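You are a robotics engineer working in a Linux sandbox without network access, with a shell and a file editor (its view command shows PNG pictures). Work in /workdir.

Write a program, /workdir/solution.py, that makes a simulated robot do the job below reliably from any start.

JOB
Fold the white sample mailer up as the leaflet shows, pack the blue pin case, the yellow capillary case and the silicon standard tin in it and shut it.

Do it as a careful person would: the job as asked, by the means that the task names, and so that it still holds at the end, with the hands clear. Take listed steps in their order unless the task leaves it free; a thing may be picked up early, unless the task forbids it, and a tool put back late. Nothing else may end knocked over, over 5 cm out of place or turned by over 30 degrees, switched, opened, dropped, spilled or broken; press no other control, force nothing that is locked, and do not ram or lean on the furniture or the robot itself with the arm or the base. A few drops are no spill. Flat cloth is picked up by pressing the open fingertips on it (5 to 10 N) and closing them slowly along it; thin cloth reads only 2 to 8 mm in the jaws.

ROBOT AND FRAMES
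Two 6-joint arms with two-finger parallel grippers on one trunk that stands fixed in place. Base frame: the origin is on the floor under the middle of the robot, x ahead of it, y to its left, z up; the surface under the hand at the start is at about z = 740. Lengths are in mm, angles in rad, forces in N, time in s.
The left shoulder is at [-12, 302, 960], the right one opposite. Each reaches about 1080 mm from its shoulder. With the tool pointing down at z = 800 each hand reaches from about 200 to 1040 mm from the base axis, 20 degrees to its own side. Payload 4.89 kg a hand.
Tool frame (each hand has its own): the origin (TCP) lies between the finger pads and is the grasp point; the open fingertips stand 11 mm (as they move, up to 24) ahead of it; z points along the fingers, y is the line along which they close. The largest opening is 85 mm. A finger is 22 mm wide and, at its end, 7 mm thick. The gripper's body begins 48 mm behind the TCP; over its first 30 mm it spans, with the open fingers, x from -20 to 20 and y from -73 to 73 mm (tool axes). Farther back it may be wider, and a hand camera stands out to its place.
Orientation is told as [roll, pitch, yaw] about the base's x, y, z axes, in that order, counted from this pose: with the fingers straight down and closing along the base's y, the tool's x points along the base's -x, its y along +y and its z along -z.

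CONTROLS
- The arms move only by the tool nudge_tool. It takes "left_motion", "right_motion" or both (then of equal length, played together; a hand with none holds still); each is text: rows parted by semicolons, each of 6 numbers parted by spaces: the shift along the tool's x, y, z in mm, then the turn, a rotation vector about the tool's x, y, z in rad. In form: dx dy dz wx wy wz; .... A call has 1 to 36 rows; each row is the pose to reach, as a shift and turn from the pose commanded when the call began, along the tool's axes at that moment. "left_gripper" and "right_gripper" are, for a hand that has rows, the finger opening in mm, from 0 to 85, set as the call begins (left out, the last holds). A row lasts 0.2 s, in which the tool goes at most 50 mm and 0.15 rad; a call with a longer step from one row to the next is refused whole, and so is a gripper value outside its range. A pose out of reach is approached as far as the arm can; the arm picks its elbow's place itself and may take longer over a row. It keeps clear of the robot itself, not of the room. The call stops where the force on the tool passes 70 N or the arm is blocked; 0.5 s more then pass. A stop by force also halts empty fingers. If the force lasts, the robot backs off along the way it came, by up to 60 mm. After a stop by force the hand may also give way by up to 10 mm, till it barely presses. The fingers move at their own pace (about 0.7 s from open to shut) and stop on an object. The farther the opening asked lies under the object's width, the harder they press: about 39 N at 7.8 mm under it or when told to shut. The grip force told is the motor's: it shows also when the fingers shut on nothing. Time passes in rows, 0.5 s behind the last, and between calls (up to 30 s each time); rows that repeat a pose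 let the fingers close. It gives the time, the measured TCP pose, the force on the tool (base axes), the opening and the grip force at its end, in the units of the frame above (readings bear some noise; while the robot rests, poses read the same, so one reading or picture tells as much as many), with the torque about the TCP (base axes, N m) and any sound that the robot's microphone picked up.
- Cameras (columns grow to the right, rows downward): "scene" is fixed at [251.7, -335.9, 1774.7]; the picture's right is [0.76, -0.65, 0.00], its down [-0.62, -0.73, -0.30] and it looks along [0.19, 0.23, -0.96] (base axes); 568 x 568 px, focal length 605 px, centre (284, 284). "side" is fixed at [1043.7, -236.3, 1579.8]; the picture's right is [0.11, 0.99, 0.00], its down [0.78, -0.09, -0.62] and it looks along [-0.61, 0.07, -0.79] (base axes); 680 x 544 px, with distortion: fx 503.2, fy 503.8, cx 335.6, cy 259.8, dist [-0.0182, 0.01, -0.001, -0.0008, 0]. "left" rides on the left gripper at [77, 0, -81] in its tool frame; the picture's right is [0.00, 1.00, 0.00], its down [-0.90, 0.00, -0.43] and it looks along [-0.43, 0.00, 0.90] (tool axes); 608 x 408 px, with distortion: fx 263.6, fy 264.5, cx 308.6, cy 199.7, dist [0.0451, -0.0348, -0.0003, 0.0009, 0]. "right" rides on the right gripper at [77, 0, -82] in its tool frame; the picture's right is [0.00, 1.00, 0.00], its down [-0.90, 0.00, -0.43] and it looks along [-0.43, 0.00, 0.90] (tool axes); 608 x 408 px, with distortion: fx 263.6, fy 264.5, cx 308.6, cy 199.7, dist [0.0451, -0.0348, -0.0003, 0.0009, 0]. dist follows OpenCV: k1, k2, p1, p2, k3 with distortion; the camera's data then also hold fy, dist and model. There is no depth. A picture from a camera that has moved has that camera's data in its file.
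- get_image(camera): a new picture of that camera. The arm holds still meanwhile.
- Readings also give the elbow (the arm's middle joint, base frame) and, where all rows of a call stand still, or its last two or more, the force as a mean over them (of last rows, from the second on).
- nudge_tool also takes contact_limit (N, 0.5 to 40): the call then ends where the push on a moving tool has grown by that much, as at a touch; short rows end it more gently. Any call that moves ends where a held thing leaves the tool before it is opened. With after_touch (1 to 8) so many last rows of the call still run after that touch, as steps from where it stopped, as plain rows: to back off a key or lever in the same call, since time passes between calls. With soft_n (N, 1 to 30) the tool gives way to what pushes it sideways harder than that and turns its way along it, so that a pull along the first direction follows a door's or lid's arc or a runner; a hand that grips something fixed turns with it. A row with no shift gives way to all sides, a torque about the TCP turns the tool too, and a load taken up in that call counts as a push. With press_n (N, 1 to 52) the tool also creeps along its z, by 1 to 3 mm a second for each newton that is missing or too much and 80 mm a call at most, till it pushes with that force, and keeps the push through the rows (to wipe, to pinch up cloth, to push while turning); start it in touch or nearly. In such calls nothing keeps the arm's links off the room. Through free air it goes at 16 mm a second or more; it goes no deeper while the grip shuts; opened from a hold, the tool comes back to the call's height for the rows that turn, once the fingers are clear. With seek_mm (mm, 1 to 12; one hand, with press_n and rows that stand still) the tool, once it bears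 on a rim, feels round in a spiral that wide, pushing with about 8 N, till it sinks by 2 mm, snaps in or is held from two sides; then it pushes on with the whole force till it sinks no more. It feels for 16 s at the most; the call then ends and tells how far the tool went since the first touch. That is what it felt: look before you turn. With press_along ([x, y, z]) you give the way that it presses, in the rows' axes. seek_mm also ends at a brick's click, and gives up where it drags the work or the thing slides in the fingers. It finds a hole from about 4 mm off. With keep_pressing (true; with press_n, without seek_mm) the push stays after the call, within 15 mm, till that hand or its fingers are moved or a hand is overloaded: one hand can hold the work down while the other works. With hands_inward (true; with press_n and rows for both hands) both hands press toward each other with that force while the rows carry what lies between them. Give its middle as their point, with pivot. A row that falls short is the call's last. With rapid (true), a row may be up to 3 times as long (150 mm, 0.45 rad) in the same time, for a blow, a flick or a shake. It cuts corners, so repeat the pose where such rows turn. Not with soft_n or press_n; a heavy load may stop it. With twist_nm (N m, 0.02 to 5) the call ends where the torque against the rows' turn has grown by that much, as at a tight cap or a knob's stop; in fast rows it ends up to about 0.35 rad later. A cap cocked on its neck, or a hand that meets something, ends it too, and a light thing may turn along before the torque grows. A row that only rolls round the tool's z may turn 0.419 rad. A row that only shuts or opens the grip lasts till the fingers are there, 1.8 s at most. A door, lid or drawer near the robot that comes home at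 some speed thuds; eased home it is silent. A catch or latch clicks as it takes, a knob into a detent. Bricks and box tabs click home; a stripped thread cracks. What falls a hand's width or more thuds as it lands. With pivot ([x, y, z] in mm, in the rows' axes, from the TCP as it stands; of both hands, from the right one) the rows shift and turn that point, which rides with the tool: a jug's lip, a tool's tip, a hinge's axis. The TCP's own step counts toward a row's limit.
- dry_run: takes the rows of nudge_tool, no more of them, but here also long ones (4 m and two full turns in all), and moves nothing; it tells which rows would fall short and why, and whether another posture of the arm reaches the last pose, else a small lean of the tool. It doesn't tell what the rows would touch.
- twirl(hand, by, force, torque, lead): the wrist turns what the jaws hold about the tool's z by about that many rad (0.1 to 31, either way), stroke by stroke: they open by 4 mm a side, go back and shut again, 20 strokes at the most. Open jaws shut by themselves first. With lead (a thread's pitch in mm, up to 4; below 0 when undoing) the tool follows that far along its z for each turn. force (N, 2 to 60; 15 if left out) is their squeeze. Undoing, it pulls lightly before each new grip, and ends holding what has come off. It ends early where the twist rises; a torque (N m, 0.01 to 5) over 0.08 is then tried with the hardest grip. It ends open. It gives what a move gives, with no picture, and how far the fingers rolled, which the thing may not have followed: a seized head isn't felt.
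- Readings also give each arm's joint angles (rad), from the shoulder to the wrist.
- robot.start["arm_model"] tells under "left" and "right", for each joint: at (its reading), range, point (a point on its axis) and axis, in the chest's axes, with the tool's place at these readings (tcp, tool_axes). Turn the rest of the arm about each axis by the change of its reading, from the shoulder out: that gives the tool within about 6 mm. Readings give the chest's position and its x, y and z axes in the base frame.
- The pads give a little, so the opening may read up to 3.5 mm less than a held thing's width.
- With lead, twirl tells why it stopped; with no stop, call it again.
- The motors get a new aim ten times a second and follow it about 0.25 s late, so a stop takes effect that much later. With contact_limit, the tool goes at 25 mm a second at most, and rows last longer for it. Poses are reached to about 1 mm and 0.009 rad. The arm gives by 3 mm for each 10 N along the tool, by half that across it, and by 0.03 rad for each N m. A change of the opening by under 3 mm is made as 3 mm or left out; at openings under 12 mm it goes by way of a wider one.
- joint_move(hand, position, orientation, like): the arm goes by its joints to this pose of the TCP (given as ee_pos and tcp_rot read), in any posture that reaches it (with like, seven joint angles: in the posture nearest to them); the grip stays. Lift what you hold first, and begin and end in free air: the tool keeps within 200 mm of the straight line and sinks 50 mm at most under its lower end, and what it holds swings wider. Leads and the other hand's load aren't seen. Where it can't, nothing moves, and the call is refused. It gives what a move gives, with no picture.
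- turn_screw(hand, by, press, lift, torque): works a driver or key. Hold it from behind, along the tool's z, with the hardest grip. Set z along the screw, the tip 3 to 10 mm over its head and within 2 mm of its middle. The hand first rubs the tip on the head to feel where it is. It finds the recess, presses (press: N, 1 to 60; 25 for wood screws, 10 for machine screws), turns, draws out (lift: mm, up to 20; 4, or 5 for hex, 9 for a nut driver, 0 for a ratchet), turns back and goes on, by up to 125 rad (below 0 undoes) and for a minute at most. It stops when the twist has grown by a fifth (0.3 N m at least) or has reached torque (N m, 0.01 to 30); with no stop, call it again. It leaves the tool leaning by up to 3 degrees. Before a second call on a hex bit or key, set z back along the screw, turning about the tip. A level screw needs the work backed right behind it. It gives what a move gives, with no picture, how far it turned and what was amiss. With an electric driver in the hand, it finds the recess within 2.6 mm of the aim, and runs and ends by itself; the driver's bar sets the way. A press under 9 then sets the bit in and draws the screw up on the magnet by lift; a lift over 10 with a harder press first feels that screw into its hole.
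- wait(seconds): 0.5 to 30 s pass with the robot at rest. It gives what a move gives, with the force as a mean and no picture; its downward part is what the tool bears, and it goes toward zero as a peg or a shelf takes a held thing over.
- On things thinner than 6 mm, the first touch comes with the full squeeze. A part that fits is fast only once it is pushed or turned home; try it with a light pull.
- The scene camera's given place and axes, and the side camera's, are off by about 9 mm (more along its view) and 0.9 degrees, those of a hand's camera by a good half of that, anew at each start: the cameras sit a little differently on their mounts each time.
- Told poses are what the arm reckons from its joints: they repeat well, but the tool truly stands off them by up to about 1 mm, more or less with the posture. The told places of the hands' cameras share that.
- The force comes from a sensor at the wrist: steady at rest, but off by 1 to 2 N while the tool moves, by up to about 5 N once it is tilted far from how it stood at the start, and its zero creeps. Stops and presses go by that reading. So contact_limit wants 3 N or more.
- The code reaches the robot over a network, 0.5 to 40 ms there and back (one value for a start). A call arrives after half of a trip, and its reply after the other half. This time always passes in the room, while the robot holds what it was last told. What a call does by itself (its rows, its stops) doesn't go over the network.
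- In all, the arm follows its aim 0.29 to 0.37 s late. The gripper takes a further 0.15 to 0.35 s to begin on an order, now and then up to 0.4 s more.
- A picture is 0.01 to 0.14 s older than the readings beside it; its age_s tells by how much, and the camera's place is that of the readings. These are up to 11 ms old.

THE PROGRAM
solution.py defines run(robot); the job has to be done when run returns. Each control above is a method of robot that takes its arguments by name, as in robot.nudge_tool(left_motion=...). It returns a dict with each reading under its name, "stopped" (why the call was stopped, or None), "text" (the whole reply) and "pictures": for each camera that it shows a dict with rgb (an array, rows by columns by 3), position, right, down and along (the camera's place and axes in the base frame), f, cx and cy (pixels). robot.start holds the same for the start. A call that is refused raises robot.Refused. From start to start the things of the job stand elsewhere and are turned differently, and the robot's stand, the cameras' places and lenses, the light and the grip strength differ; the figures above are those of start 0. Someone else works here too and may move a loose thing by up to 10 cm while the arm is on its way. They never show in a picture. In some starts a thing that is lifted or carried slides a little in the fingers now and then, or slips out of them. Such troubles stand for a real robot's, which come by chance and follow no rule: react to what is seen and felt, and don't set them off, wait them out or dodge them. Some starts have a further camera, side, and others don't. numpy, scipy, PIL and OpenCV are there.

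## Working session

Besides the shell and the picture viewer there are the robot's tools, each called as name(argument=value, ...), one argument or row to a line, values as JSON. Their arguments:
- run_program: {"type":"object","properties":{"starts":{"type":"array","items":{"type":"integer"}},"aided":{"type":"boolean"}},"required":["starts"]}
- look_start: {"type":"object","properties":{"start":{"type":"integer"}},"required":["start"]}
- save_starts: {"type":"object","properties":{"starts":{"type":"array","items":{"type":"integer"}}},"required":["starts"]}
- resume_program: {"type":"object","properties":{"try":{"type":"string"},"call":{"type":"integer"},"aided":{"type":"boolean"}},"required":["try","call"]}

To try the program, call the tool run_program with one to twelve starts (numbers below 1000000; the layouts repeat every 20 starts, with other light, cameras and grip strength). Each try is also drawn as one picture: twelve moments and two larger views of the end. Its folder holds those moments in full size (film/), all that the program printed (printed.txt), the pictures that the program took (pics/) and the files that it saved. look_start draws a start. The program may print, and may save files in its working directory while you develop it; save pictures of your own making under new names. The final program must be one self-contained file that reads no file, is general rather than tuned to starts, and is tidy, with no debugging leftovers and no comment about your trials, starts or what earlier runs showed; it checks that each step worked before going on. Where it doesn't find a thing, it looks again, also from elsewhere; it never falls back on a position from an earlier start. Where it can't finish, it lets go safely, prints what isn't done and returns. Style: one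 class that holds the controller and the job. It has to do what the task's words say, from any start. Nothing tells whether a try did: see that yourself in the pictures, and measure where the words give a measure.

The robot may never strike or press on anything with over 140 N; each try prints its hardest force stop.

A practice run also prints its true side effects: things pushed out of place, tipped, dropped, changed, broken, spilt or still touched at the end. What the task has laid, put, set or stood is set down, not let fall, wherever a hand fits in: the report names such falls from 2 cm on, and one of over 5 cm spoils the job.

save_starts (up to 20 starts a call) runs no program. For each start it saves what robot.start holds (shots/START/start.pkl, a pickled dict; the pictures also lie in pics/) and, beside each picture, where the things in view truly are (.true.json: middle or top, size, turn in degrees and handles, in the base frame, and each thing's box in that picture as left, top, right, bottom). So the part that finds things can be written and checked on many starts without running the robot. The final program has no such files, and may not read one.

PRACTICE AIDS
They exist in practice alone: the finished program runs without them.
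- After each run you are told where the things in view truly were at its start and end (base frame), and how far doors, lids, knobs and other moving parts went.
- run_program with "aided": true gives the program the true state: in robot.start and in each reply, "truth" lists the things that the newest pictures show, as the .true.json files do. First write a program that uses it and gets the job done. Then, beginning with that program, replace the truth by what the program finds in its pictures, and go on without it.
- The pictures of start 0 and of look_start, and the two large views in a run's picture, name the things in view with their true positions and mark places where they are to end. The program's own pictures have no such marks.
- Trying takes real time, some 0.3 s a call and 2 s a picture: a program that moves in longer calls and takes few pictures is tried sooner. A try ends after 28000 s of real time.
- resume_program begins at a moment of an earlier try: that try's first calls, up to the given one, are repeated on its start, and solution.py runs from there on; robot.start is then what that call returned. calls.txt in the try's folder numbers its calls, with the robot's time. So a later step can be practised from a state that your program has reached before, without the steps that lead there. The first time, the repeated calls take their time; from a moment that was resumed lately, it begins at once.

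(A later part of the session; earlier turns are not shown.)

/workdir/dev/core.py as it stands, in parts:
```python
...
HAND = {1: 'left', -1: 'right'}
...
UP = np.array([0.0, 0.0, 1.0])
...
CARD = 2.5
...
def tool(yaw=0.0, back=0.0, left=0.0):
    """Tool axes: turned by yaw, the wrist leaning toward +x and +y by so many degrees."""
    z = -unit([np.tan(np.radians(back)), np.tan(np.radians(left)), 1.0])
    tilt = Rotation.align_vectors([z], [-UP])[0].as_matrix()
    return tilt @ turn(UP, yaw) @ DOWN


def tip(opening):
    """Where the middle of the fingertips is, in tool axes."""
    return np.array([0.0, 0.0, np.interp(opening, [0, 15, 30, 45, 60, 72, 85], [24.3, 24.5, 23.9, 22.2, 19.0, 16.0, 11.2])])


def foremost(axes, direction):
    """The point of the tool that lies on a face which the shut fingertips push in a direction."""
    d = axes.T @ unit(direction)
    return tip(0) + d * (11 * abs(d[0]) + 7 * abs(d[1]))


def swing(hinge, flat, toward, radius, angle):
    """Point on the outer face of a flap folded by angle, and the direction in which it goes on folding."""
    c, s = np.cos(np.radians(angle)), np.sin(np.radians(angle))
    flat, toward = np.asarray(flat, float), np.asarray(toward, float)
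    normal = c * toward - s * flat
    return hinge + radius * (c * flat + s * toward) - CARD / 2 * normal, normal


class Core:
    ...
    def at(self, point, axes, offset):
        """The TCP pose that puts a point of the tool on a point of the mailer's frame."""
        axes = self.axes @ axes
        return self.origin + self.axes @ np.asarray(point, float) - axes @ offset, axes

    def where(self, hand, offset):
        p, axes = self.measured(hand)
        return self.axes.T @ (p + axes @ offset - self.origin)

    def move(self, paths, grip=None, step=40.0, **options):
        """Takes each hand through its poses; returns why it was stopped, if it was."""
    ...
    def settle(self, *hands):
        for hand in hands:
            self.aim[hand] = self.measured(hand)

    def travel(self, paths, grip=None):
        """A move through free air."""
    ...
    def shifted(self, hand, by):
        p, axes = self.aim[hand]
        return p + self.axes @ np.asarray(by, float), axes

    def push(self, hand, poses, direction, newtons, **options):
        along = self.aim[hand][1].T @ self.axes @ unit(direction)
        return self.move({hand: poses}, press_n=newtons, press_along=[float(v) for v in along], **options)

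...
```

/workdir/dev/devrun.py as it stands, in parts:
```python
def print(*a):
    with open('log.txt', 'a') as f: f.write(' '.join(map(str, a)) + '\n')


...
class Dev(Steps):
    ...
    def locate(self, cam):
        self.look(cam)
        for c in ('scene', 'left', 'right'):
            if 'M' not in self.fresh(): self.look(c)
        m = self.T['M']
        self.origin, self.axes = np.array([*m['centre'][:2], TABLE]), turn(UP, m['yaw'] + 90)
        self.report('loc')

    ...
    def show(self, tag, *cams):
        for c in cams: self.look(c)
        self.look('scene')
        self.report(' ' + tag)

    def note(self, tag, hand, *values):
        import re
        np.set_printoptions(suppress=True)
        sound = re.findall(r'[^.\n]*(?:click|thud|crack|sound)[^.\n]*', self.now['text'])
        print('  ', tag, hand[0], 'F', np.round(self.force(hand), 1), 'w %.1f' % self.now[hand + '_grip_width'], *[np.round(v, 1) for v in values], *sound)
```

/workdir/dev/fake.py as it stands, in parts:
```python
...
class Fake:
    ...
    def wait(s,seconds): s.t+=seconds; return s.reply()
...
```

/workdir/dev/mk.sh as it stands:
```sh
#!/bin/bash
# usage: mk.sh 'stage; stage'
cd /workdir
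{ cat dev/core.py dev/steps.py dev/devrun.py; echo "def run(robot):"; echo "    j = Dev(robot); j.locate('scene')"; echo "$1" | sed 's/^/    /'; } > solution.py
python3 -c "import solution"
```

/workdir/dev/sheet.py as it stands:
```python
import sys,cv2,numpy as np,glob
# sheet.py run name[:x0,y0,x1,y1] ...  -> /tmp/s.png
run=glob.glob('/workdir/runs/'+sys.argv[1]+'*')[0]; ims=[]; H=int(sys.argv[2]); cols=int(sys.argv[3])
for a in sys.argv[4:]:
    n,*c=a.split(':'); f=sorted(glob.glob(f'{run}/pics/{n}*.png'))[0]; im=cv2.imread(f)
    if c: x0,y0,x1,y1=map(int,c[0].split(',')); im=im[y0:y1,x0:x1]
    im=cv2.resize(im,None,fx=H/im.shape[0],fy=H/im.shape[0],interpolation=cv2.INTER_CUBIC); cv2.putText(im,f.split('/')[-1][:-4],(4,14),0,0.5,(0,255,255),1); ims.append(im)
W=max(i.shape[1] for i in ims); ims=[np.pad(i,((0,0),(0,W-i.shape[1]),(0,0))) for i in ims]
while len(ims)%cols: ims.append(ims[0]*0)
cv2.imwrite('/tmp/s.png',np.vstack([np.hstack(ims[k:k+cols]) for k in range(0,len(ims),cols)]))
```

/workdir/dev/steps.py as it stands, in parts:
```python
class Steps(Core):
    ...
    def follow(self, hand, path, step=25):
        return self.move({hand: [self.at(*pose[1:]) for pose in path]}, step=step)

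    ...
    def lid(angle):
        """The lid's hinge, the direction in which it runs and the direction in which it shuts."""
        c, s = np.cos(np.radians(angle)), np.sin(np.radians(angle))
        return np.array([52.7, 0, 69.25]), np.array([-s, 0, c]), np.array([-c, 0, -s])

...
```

View /tmp/s.png

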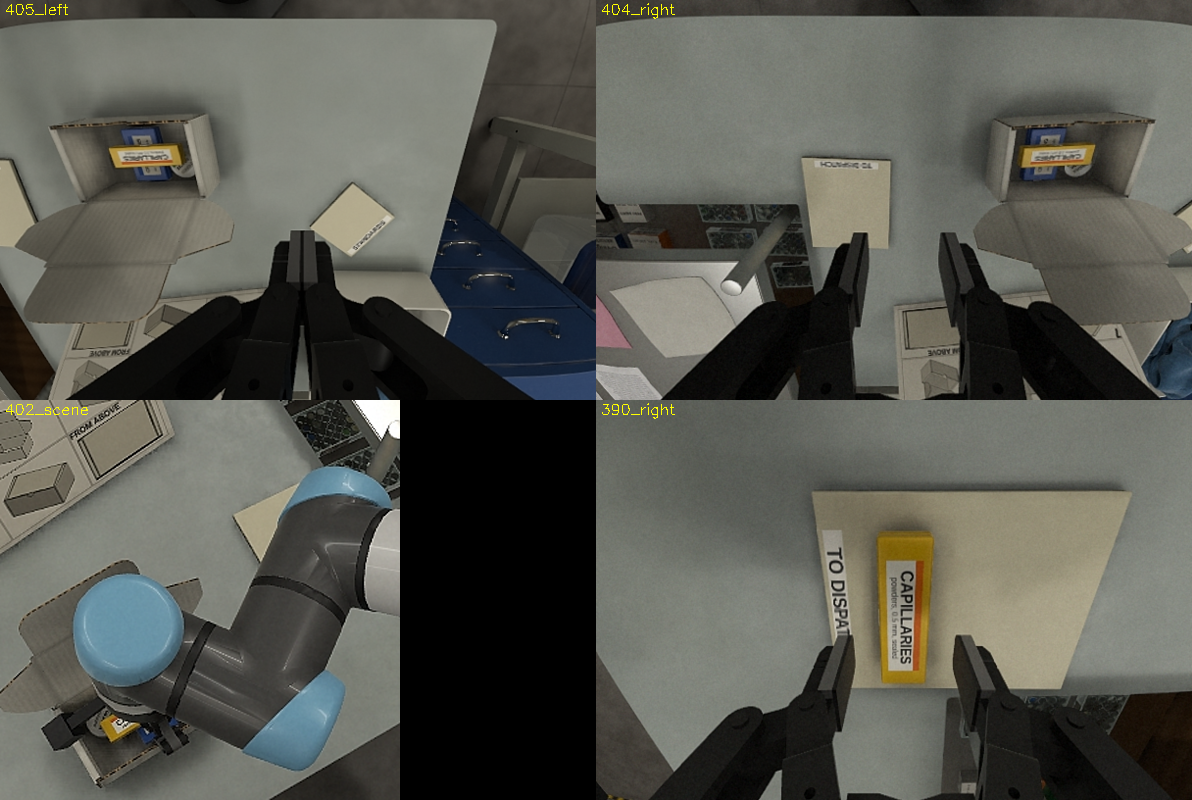

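```bash
cd /workdir && cat >> dev/steps.py <<'EOF'

    # ---- shutting

    def hold_ridge(self, side):
        hand, axes = HAND[side], tool(side * -90, 0, side * 28)
        point = tip(44) + [-5, 0, 0]
        self.travel({hand: [self.at((-18, side * y, z), axes, point) for y, z in ((125, 170), (89.2, 100), (89.2, 76))]}, {hand: 44})
        self.push(hand, [self.aim[hand]] * 8, -UP, 22, keep_pressing=True)
        self.note('hold', hand, self.where(hand, point))

    def wing_path(self, side, angles):
        for angle in angles:
            hinge, along, inward = self.lid(np.interp(angle, [-40, 0, 30, 60, 90, 120, 165], [-22, -10, -3, -5, -14, -26, -38]))
            axes = tool(0, np.interp(angle, [0, 45, 90, 165], [15, 10, 5, 0]), side * np.interp(angle, [0, 45, 90, 130, 165], [15, 25, 28, 12, 0]))
            point, normal = swing(hinge + 48 * along + [0, side * 77, 0], (0, side, 0), inward, 46, angle)
            yield angle, point, axes, foremost(axes, normal)

    def fold_wing(self, side):
        hand = HAND[side]
        self.hold_ridge(-side)
        self.locate(hand)
        path = list(self.wing_path(side, np.linspace(0, 165, 12)))
        _, point, axes, offset = path[0]
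        self.travel({hand: [self.at(point + shift, axes, offset) for shift in ([20, side * 70, 90], [35, side * 45, 10], [35, 0, 0])]}, {hand: 0})
        for pose in path:
            self.follow(hand, [pose])
            self.note('wing', hand, pose[0]); self.show('wing', HAND[-side])
        self.wait(2)
        self.follow(hand, path[-2:4:-1])
        self.settle(hand)
        self.travel({hand: [self.shifted(hand, (0, side * 40, 60))]})
        self.show('free', hand)
EOF
bash dev/mk.sh "j.locate('left'); j.fold_wing(1)"
```

```text
(no output)
```

resume_program(
  try="033_start12",
  call=358,
  aided=true,
)

```text
start 12: the program ran to its end; ended at 464 s after 47 calls; force stops 0; side effects: mailer right side is still touched; mailer right roll is still touched; picture: runs/034_start12/film.png
truly, at the start (base frame, mm): white sample mailer middle [466.0, 17.0, 741.0], turned -90.0 degrees; blue pin case middle [616.0, -293.0, 756.0], turned -92.0 degrees; white sample mailer inside top [470.0, 17.0, 743.0], turned -90.0 degrees; yellow capillary case middle [536.0, -290.0, 756.0], turned -92.0 degrees; silicon standard tin middle [590.0, 328.0, 756.0], turned 141.0 degrees; dispatch board middle [571.0, -291.0, 744.0], turned -92.0 degrees; lint-free cloth middle [716.0, -548.0, 851.0], its own corners [[811.0, -612.0, 851.0], [781.0, -458.0, 852.0], [626.0, -486.0, 853.0], [657.0, -640.0, 851.0]], 100% lying open; white sample mailer left lid wing middle [634.0, 120.0, 741.0], turned to 0.0 degrees (shut 90.0, open 0.0); white sample mailer left back ear middle [549.0, 125.0, 741.0], turned to 0.0 degrees (shut 90.0, open 0.0); standards board middle [597.0, 336.0, 744.0], turned 141.0 degrees; white sample mailer right inner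 wall middle [468.0, -179.0, 741.0], turned to -0.0 degrees (shut 90.0, open 0.0); white sample mailer left inner wall middle [464.0, 213.0, 741.0], turned to -0.0 degrees (shut 90.0, open 0.0); white sample mailer left wall top middle [465.0, 177.0, 741.0], turned to -0.0 degrees (shut 90.0, open 0.0); white sample mailer left outer wall middle [465.0, 139.0, 741.0], turned to -0.0 degrees (shut 90.0, open 0.0); white sample mailer right wall top middle [468.0, -143.0, 741.0], turned to -0.0 degrees (shut 90.0, open 0.0); white sample mailer lid middle [636.0, 18.0, 741.0], turned to -0.0 degrees (shut 90.0, open 0.0)
truly, at the end (base frame, mm): white sample mailer middle [470.0, 26.0, 741.0], turned -84.0 degrees; blue pin case middle [474.0, 15.0, 751.0], turned -175.0 degrees; white sample mailer inside top [474.0, 26.0, 743.0], turned -84.0 degrees; yellow capillary case middle [470.0, 25.0, 767.0], turned -84.0 degrees; silicon standard tin middle [484.0, 71.0, 751.0], turned 135.0 degrees; white sample mailer right wall top middle [478.0, -59.0, 809.0], turned to 93.8 degrees (shut 90.0, open 0.0); white sample mailer right outer wall middle [478.0, -62.0, 776.0], turned to 89.8 degrees (shut 90.0, open 0.0); white sample mailer right front ear middle [449.0, -62.0, 774.0], turned to 89.5 degrees (shut 90.0, open 0.0); white sample mailer right inner wall middle [478.0, -55.0, 776.0], turned to 85.6 degrees (shut 90.0, open 0.0); white sample mailer right back ear middle [507.0, -56.0, 774.0], turned to 89.5 degrees (shut 90.0, open 0.0); white sample mailer right lid wing middle [549.0, -69.0, 856.0], turned to 1.3 degrees (shut 90.0, open 0.0); white sample mailer left lid wing middle [509.0, 104.0, 864.0], turned to 97.5 degrees (shut 90.0, open 0.0); white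 sample mailer front wall middle [418.0, 21.0, 775.0], turned to 89.5 degrees (shut 90.0, open 0.0); white sample mailer back wall middle [521.0, 31.0, 776.0], turned to 89.2 degrees (shut 90.0, open 0.0); white sample mailer lid middle [539.0, 33.0, 856.0], turned to -19.9 degrees (shut 90.0, open 0.0); white sample mailer left wall top middle [461.0, 111.0, 809.0], turned to 94.7 degrees (shut 90.0, open 0.0)
truly, parts that move: white sample mailer left lid wing turns from 90 (shut) to 0 (open) degrees: 0 at the start, 0 to 172 on the way, 97.5 at the end; white sample mailer left back ear turns from 90 (shut) to 0 (open) degrees: 0 at the start, 0 to 89.5 on the way, 89.5 at the end; white sample mailer right inner wall turns from 90 (shut) to 0 (open) degrees: -0 at the start, -0 to 85.6 on the way, 85.6 at the end; white sample mailer left inner wall turns from 90 (shut) to 0 (open) degrees: -0 at the start, -0 to 84.6 on the way, 84.6 at the end; white sample mailer left wall top turns from 90 (shut) to 0 (open) degrees: -0 at the start, -0 to 94.8 on the way, 94.7 at the end; white sample mailer left outer wall turns from 90 (shut) to 0 (open) degrees: -0 at the start, -0 to 89.6 on the way, 89.6 at the end; white sample mailer right wall top turns from 90 (shut) to 0 (open) degrees: -0 at the start, -0 to 94.9 on the way, 93.8 at the end; white sample mailer lid turns from 90 (shut) to 0 (open) degrees: -0 at the start, -48.6 to -0 on the way, -19.9 at the end
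```

```bash
cd /workdir && cat runs/$(ls runs|tail -1)/log.txt | sed -E 's/ (l|r)(FroEar|BacEar|Innw|Outw|wTop)=[0-9]+//g'; ls runs/$(ls runs|tail -1)/pics | grep png | tr '\n' ' '
```

```text
loc t=439 [473.0, 24.0, 741.0] -87.0  Lid=-22
loc t=439 [473.0, 24.0, 741.0] -87.0  Lid=-22
   hold r F [-0.2  0.2 21.2] w 45.5 [-16.  -90.1  68.8]
loc t=445 [473.0, 24.0, 742.0] -87.0  Bacw=89 Frow=89 Lid=-22
   wing l F [ 1.2 -0.6  0.8] w 0.0 0.0
 wing t=448 [473.0, 24.0, 741.0] -87.0  Bacw=90 Frow=89 lLidWin=5 Lid=-16
   wing l F [ 2.2 -1.5 -0.3] w 0.0 15.0
 wing t=449 [472.0, 24.0, 742.0] -86.0  Frow=89 lLidWin=10 Lid=-10
   wing l F [2.5 0.8 0.9] w 0.0 30.0
 wing t=451 [470.0, 25.0, 742.0] -85.0 1 Frow=89 lLidWin=17 Lid=-4
   wing l F [2.6 0.3 0.9] w 0.0 45.0
 wing t=452 [469.0, 26.0, 743.0] -84.0 1 Frow=89 lLidWin=30 Lid=-4
   wing l F [2.  0.1 0.5] w 0.0 60.0
 wing t=452 [469.0, 26.0, 743.0] -84.0 1 Frow=89 lLidWin=47 Lid=-4
   wing l F [3.1 1.2 0. ] w 0.0 75.0
 wing t=453 [469.0, 26.0, 744.0] -84.0 1 Frow=89 lLidWin=66 Lid=-7
   wing l F [ 1.2  0.7 -0.9] w 0.0 90.0
 wing t=454 [469.0, 26.0, 744.0] -84.0 2 lLidWin=87 Lid=-10
   wing l F [1.5 2.  0.3] w 0.0 105.0
 wing t=455 [469.0, 26.0, 744.0] -84.0 2 lLidWin=111 Lid=-14
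   wing l F [-0.   1.6  0.7] w 0.0 120.0
 wing t=456 [469.0, 26.0, 743.0] -84.0 1 Frow=89 lLidWin=135 Lid=-21
   wing l F [-1.3  0.4  0.8] w 0.0 135.0
 wing t=457 [469.0, 26.0, 742.0] -84.0  Bacw=89 Frow=89 lLidWin=150 Lid=-23
   wing l F [-0.9  0.2  0.2] w 0.0 150.0
 wing t=458 [469.0, 26.0, 742.0] -84.0  Bacw=89 Frow=89 lLidWin=166 Lid=-25
   wing l F [-2.2  1.6  1.5] w 0.0 165.0
 wing t=458 [470.0, 26.0, 741.0] -84.0  Bacw=88 Frow=89 lLidWin=172 Lid=-32
 free t=464 [470.0, 26.0, 741.0] -84.0  Bacw=89 Frow=90 lLidWin=98 Lid=-20
410_left.png 411_scene.png 412_left.png 415_left.png 418_right.png 419_scene.png 421_right.png 422_scene.png 424_right.png 425_scene.png 427_right.png 428_scene.png 430_right.png 431_scene.png 433_right.png 434_scene.png 436_right.png 437_scene.png 439_right.png 440_scene.png 442_right.png 443_scene.png 445_right.png 446_scene.png 448_right.png 449_scene.png 451_right.png 452_scene.png 456_left.png 457_scene.png 
```

```bash
cd /workdir && python3 - <<'EOF'
s=open('dev/steps.py').read()
i=s.index('    def hold_ridge')
s=s[:i]+'''    def hold_ridge(self, side):
        hand, axes = HAND[side], tool(side * -90, 0, side * 28)
        point = tip(58) + [-5, 0, 0]
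        self.travel({hand: [self.at((-12, side * y, z), axes, point) for y, z in ((125, 170), (88.5, 100), (88.5, 76))]}, {hand: 58})
        self.push(hand, [self.aim[hand]] * 8, -UP, 28, keep_pressing=True)
        self.note('hold', hand, self.where(hand, point))

    def wing_path(self, side, angles):
        for angle in angles:
            hinge, along, inward = self.lid(np.interp(angle, [-40, 0, 30, 60, 90, 120, 165], [-22, -10, -3, -5, -14, -26, -38]))
            axes = tool(0, np.interp(angle, [0, 45, 90, 165], [15, 10, 5, 0]), side * np.interp(angle, [0, 45, 90, 130, 165], [15, 25, 28, 12, 0]))
            point, normal = swing(hinge + 48 * along + [0, side * 77, 0], (0, side, 0), inward, 46, angle)
            yield angle, point, axes, foremost(axes, normal)

    def fold_wing(self, side):
        hand = HAND[side]
        self.hold_ridge(-side)
        self.locate(hand)
        path = list(self.wing_path(side, np.linspace(0, 156, 12)))
        _, point, axes, offset = path[0]
        self.travel({hand: [self.at(point + shift, axes, offset) for shift in ([20, side * 70, 90], [35, side * 45, 10], [35, 0, 0])]}, {hand: 0})
        self.follow(hand, path)
        self.note('wing', hand); self.show('wing', HAND[-side])
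        self.wait(2)
        self.follow(hand, path[-2:4:-1])
        self.settle(hand)
        self.travel({hand: [self.shifted(hand, (0, side * 40, 60))]})
        self.show('free', hand)

    def on_tuck(self, lid, tuck, radius):
        hinge, along, _ = self.lid(lid)
        return hinge + 99.5 * along + radius * self.lid(lid + tuck)[1]

    def fold_tuck(self, side):
        hand = HAND[side]
        pose = lambda lid, tuck, radius=29: self.at(self.on_tuck(lid, tuck, radius) + [0, side * 15, 0], tool(side * -90, -lid - tuck), tip(0))
        self.travel({hand: [self.at((60, side * 120, 270), tool(side * -45), tip(0)), pose(-20, 0, 95), pose(-20, 0)]}, {hand: 64})
        self.show('astride', hand)
        self.move({hand: [self.aim[hand]] * 4}, {hand: 3.5})
        for lid, tuck in ((-25, 20), (-32, 45), (-40, 70), (-47, 100)):
            self.move({hand: [pose(lid, tuck)]}, step=12)
            self.note('tuck', hand); self.show('tuck', HAND[-side])
        self.wait(2)
        self.move({hand: [pose(-35, 80), pose(-20, 62)]}, step=12)
        self.move({hand: [self.aim[hand]] * 4}, {hand: 50})
        self.travel({hand: [pose(-20, 62, 85)]})
        self.show('free', hand, HAND[-side])

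    def shut_lid(self, side):
        hand, width = HAND[side], 50
        front, rear = (tip(width) + [0, sign * side * width / 2, 0] for sign in (1, -1))
        aside = np.array([0, side * 15, 0])
        def pose(lid, tuck, lean):
            point = self.on_tuck(lid, tuck, 42) - CARD / 2 * self.lid(lid + tuck)[2]
            return self.at(point + aside, tool(side * -90, lean), front)
        self.travel({hand: [self.at((x, side * 15, z), tool(side * -90), front) for x, z in ((20, 260), (85, 250), (85, 215))]}, {hand: width})
        for stage in ((-22, 58, 0), (-10, 68, 0), (5, 76, 0), (20, 86, 0), (30, 96, 0), (40, 107, -4), (48, 114, -11), (53, 115, -16), (58, 113, -20)):
            self.move({hand: [pose(*stage)]}, step=8)
            self.note('shut', hand, stage); self.show('shut', HAND[-side])
        for lid, lean in ((64, -12), (70, 0), (80, 8), (91, 15)):
            hinge, along, inward = self.lid(lid)
            self.move({hand: [self.at(hinge + 58 * along - CARD / 2 * inward + aside, tool(side * -90, lean), rear)]}, step=5)
            self.note('home', hand, lid); self.show('home', HAND[-side])
        self.travel({hand: [self.shifted(hand, (0, 0, 60))]})
        self.show('free', hand, HAND[-side])
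'''
open('dev/steps.py','w').write(s)
EOF
python3 - <<'EOF'
import sys; sys.path.insert(0,'/workdir/dev')
from core import *
for side in (1,-1):
    a=tool(side*-90); print(side, a@np.array([0,side*25,0]), a[:,0])
EOF
bash dev/mk.sh "j.let_go('right',100); j.park(1,-1); j.locate('left'); j.fold_wing(-1); j.fold_tuck(-1); j.locate('left')"; tail -2 runs/034_start12/calls.txt
```

```text
1 [2.50000000e+01 5.55111512e-15 0.00000000e+00] [-2.22044605e-16  1.00000000e+00  0.00000000e+00]
-1 [ 2.50000000e+01 -5.55111512e-15  0.00000000e+00] [-2.22044605e-16 -1.00000000e+00  0.00000000e+00]
404 463.6 s get_image
405 463.7 s get_image
```

```bash
cd /workdir && sed -i 's/for sign in (1, -1))$/for sign in (-1, 1))/' dev/steps.py && bash dev/mk.sh "j.let_go('right',100); j.park(1,-1); j.locate('left'); j.fold_wing(-1); j.fold_tuck(-1); j.locate('right'); j.shut_lid(-1)"; grep -n "for sign in" solution.py
```

```text
500:        front, rear = (tip(width) + [0, sign * side * width / 2, 0] for sign in (-1, 1))
```

resume_program(
  try="034_start12",
  call=405,
  aided=true,
)

```text
start 12: the program ran to its end; ended at 527 s after 84 calls; force stops 0; side effects: mailer left side is still touched; mailer left roll is still touched; picture: runs/035_start12/film.png
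truly, at the start (base frame, mm): white sample mailer middle [466.0, 17.0, 741.0], turned -90.0 degrees; blue pin case middle [616.0, -293.0, 756.0], turned -92.0 degrees; white sample mailer inside top [470.0, 17.0, 743.0], turned -90.0 degrees; yellow capillary case middle [536.0, -290.0, 756.0], turned -92.0 degrees; silicon standard tin middle [590.0, 328.0, 756.0], turned 141.0 degrees; dispatch board middle [571.0, -291.0, 744.0], turned -92.0 degrees; lint-free cloth middle [716.0, -548.0, 851.0], its own corners [[811.0, -612.0, 851.0], [781.0, -458.0, 852.0], [626.0, -486.0, 853.0], [657.0, -640.0, 851.0]], 100% lying open; white sample mailer left lid wing middle [634.0, 120.0, 741.0], turned to 0.0 degrees (shut 90.0, open 0.0); white sample mailer left back ear middle [549.0, 125.0, 741.0], turned to 0.0 degrees (shut 90.0, open 0.0); standards board middle [597.0, 336.0, 744.0], turned 141.0 degrees; white sample mailer right inner wall middle [468.0, -179.0, 741.0], turned to -0.0 degrees (shut 90.0, open 0.0); white sample mailer left inner wall middle [464.0, 213.0, 741.0], turned to -0.0 degrees (shut 90.0, open 0.0); white sample mailer left wall top middle [465.0, 177.0, 741.0], turned to -0.0 degrees (shut 90.0, open 0.0); white sample mailer left outer wall middle [465.0, 139.0, 741.0], turned to -0.0 degrees (shut 90.0, open 0.0); white sample mailer right wall top middle [468.0, -143.0, 741.0], turned to -0.0 degrees (shut 90.0, open 0.0); white sample mailer lid middle [636.0, 18.0, 741.0], turned to -0.0 degrees (shut 90.0, open 0.0)
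truly, at the end (base frame, mm): white sample mailer middle [470.0, 24.0, 741.0], turned -85.0 degrees; blue pin case middle [473.0, 13.0, 751.0], turned -176.0 degrees; yellow capillary case middle [469.0, 23.0, 767.0], turned -85.0 degrees; white sample mailer left wall top middle [463.0, 108.0, 809.0], turned to 94.1 degrees (shut 90.0, open 0.0); white sample mailer left outer wall middle [463.0, 112.0, 776.0], turned to 90.4 degrees (shut 90.0, open 0.0); white sample mailer left lid wing middle [465.0, 98.0, 783.0], turned to 97.4 degrees (shut 90.0, open 0.0); white sample mailer left inner wall middle [463.0, 105.0, 776.0], turned to 85.3 degrees (shut 90.0, open 0.0); white sample mailer lid middle [470.0, 24.0, 808.0], turned to 90.6 degrees (shut 90.0, open 0.0); white sample mailer right wall top middle [477.0, -61.0, 809.0], turned to 93.7 degrees (shut 90.0, open 0.0); white sample mailer tuck flap middle [421.0, 20.0, 776.0], turned to 89.1 degrees (shut 90.0, open 0.0); white sample mailer front wall middle [418.0, 20.0, 775.0], turned to 89.2 degrees (shut 90.0, open 0.0); white sample mailer right lid wing middle [477.0, -50.0, 783.0], turned to 95.7 degrees (shut 90.0, open 0.0); white sample mailer back wall middle [520.0, 28.0, 776.0], turned to 91.1 degrees (shut 90.0, open 0.0); white sample mailer right inner wall middle [476.0, -57.0, 776.0], turned to 85.7 degrees (shut 90.0, open 0.0); white sample mailer right outer wall middle [477.0, -64.0, 776.0], turned to 89.6 degrees (shut 90.0, open 0.0); standards board middle [597.0, 336.0, 744.0], turned 141.0 degrees
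truly, parts that move: white sample mailer left lid wing turns from 90 (shut) to 0 (open) degrees: 0 at the start, 0 to 172 on the way, 97.4 at the end; white sample mailer left back ear turns from 90 (shut) to 0 (open) degrees: 0 at the start, 0 to 90 on the way, 90 at the end; white sample mailer right inner wall turns from 90 (shut) to 0 (open) degrees: -0 at the start, -0 to 85.7 on the way, 85.7 at the end; white sample mailer left inner wall turns from 90 (shut) to 0 (open) degrees: -0 at the start, -0 to 85.3 on the way, 85.3 at the end; white sample mailer left wall top turns from 90 (shut) to 0 (open) degrees: -0 at the start, -0 to 94.8 on the way, 94.1 at the end; white sample mailer left outer wall turns from 90 (shut) to 0 (open) degrees: -0 at the start, -0 to 90.4 on the way, 90.4 at the end; white sample mailer right wall top turns from 90 (shut) to 0 (open) degrees: -0 at the start, -0 to 93.8 on the way, 93.7 at the end; white sample mailer lid turns from 90 (shut) to 0 (open) degrees: -0 at the start, -43.4 to 90.6 on the way, 90.6 at the end
```

```bash
cd /workdir && cat runs/$(ls runs|tail -1)/log.txt | sed -E 's/ (l|r)(FroEar|BacEar|Innw|Outw|wTop)=[0-9]+//g'; ls runs/$(ls runs|tail -1)/pics | grep png | tr '\n' ' '
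```

```text
loc t=464 [470.0, 26.0, 741.0] -84.0  Bacw=89 Frow=90 lLidWin=98 Lid=-20
     > stopped in row 3 (right hand): the held thing left the tool; the commanded pose is now the measured one
loc t=468 [470.0, 26.0, 741.0] -84.0  lLidWin=98 Lid=-20
   hold l F [-0.1  0.7 24.7] w 60.5 [-10.9  88.6  67.7]
loc t=475 [470.0, 26.0, 741.0] -85.0  Bacw=89 Frow=90 lLidWin=98 Lid=-20
   wing r F [-0.1 -0.3  1.1] w 0.0
 wing t=482 [469.0, 25.0, 741.0] -86.0  Bacw=90 Frow=90 lLidWin=98 Lid=-25 rLidWin=172
 free t=487 [469.0, 25.0, 741.0] -86.0  Bacw=90 Frow=90 lLidWin=98 Lid=-19 rLidWin=96
 astride t=491 [469.0, 25.0, 741.0] -86.0  Bacw=90 Frow=90 lLidWin=98 Lid=-19 rLidWin=96
   tuck r F [ 0.3 -0.5  2.8] w 3.2
 tuck t=495 [469.0, 25.0, 742.0] -86.0  Bacw=89 Frow=90 lLidWin=98 Lid=-24 rLidWin=96 TucFla=19
   tuck r F [-0.   0.8  4.7] w 3.2
 tuck t=496 [469.0, 25.0, 741.0] -85.0  Bacw=88 Frow=90 lLidWin=98 Lid=-30 rLidWin=96 TucFla=44
   tuck r F [1.7 0.3 5.4] w 2.8
 tuck t=497 [469.0, 25.0, 741.0] -85.0  Bacw=88 Frow=90 lLidWin=98 Lid=-37 rLidWin=96 TucFla=69
   tuck r F [3.3 3.1 5.7] w 3.2
 tuck t=498 [470.0, 24.0, 741.0] -85.0  Bacw=87 Frow=90 lLidWin=98 Lid=-43 rLidWin=96 TucFla=99
 free t=506 [470.0, 24.0, 741.0] -85.0  Bacw=90 Frow=90 lLidWin=98 Lid=-19 rLidWin=96 TucFla=54
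loc t=506 [470.0, 24.0, 741.0] -85.0  Bacw=90 Frow=90 lLidWin=98 Lid=-19 rLidWin=96 TucFla=54
   shut r F [0.2 0.3 0.6] w 50.4 [-22  58   0]
 shut t=510 [470.0, 24.0, 741.0] -85.0  Bacw=90 Frow=90 lLidWin=98 Lid=-17 rLidWin=96 TucFla=55
   shut r F [1.  0.4 0.7] w 50.4 [-10  68   0]
 shut t=512 [470.0, 24.0, 741.0] -85.0  Bacw=90 Frow=90 lLidWin=98 Lid=-5 rLidWin=96 TucFla=60
   shut r F [ 0.8 -0.6  1.8] w 50.4 [ 5 76  0]
 shut t=514 [470.0, 24.0, 741.0] -85.0  Bacw=90 Frow=90 lLidWin=97 Lid=10 rLidWin=96 TucFla=68
   shut r F [0.6 0.6 2.5] w 50.4 [20 86  0]
 shut t=515 [470.0, 24.0, 741.0] -85.0  Bacw=91 Frow=90 lLidWin=97 Lid=24 rLidWin=96 TucFla=79
   shut r F [0.  1.2 3.7] w 50.8 [30 96  0]
 shut t=516 [470.0, 24.0, 741.0] -85.0  Bacw=91 Frow=90 lLidWin=97 Lid=34 rLidWin=96 TucFla=91
   shut r F [-1.3 -0.9  3.7] w 50.8 [ 40 107  -4]
 shut t=518 [470.0, 24.0, 741.0] -85.0  Bacw=91 Frow=90 lLidWin=97 Lid=45 rLidWin=96 TucFla=105
   shut r F [-1.1  0.7  3.6] w 50.8 [ 48 114 -11]
 shut t=519 [470.0, 24.0, 741.0] -85.0  Frow=90 lLidWin=97 Lid=51 rLidWin=96 TucFla=114
   shut r F [-1.9  0.8  3.6] w 50.8 [ 53 115 -16]
 shut t=520 [470.0, 24.0, 741.0] -85.0  Frow=90 lLidWin=97 Lid=50 rLidWin=96 TucFla=115
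   shut r F [1.1 0.7 4.8] w 51.3 [ 58 113 -20]
 shut t=521 [470.0, 24.0, 741.0] -85.0  Frow=90 lLidWin=97 Lid=55 rLidWin=96 TucFla=115
     > stopped in row 2 (right hand): the held thing left the tool; the commanded pose is now the measured one
   home r F [0.6 0.2 3.7] w 50.8 64
 home t=523 [470.0, 24.0, 741.0] -85.0  Frow=90 lLidWin=97 Lid=61 rLidWin=96 TucFla=107
   home r F [ 1.4 -1.   3.8] w 50.8 70
 home t=524 [470.0, 24.0, 741.0] -85.0  Frow=89 lLidWin=97 Lid=65 rLidWin=96 TucFla=106
   home r F [ 0.4 -0.9  3.9] w 50.8 80
 home t=525 [470.0, 24.0, 741.0] -85.0  Frow=89 lLidWin=97 Lid=78 rLidWin=96 TucFla=100
   home r F [-0.2 -0.3  3.1] w 50.4 91
 home t=526 [470.0, 24.0, 741.0] -85.0  Frow=89 lLidWin=97 Lid=90 rLidWin=96 TucFla=89
 free t=527 [470.0, 24.0, 741.0] -85.0  Bacw=91 Frow=89 lLidWin=97 Lid=91 rLidWin=96 TucFla=89
460_scene.png 461_scene.png 464_left.png 467_right.png 470_left.png 471_scene.png 475_right.png 476_scene.png 478_right.png 479_scene.png 482_left.png 483_scene.png 485_left.png 486_scene.png 488_left.png 489_scene.png 491_left.png 492_scene.png 497_right.png 498_left.png 499_scene.png 500_right.png 503_left.png 504_scene.png 506_left.png 507_scene.png 509_left.png 510_scene.png 512_left.png 513_scene.png 515_left.png 516_scene.png 518_left.png 519_scene.png 521_left.png 522_scene.png 524_left.png 525_scene.png 527_left.png 528_scene.png 530_left.png 531_scene.png 533_left.png 534_scene.png 536_left.png 537_scene.png 539_left.png 540_scene.png 542_right.png 543_left.png 544_scene.png 
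```

```bash
cd /workdir && python3 dev/sheet.py 035 400 2 497_right 500_right 542_right 464_left; ls runs/035_start12/film; grep -c . runs/035_start12/calls.txt
```

```text
00_439s.png
01_464s.png
02_487s.png
03_495s.png
04_497s.png
05_510s.png
06_514s.png
07_518s.png
08_520s.png
09_523s.png
10_526s.png
11_527s.png
489
```

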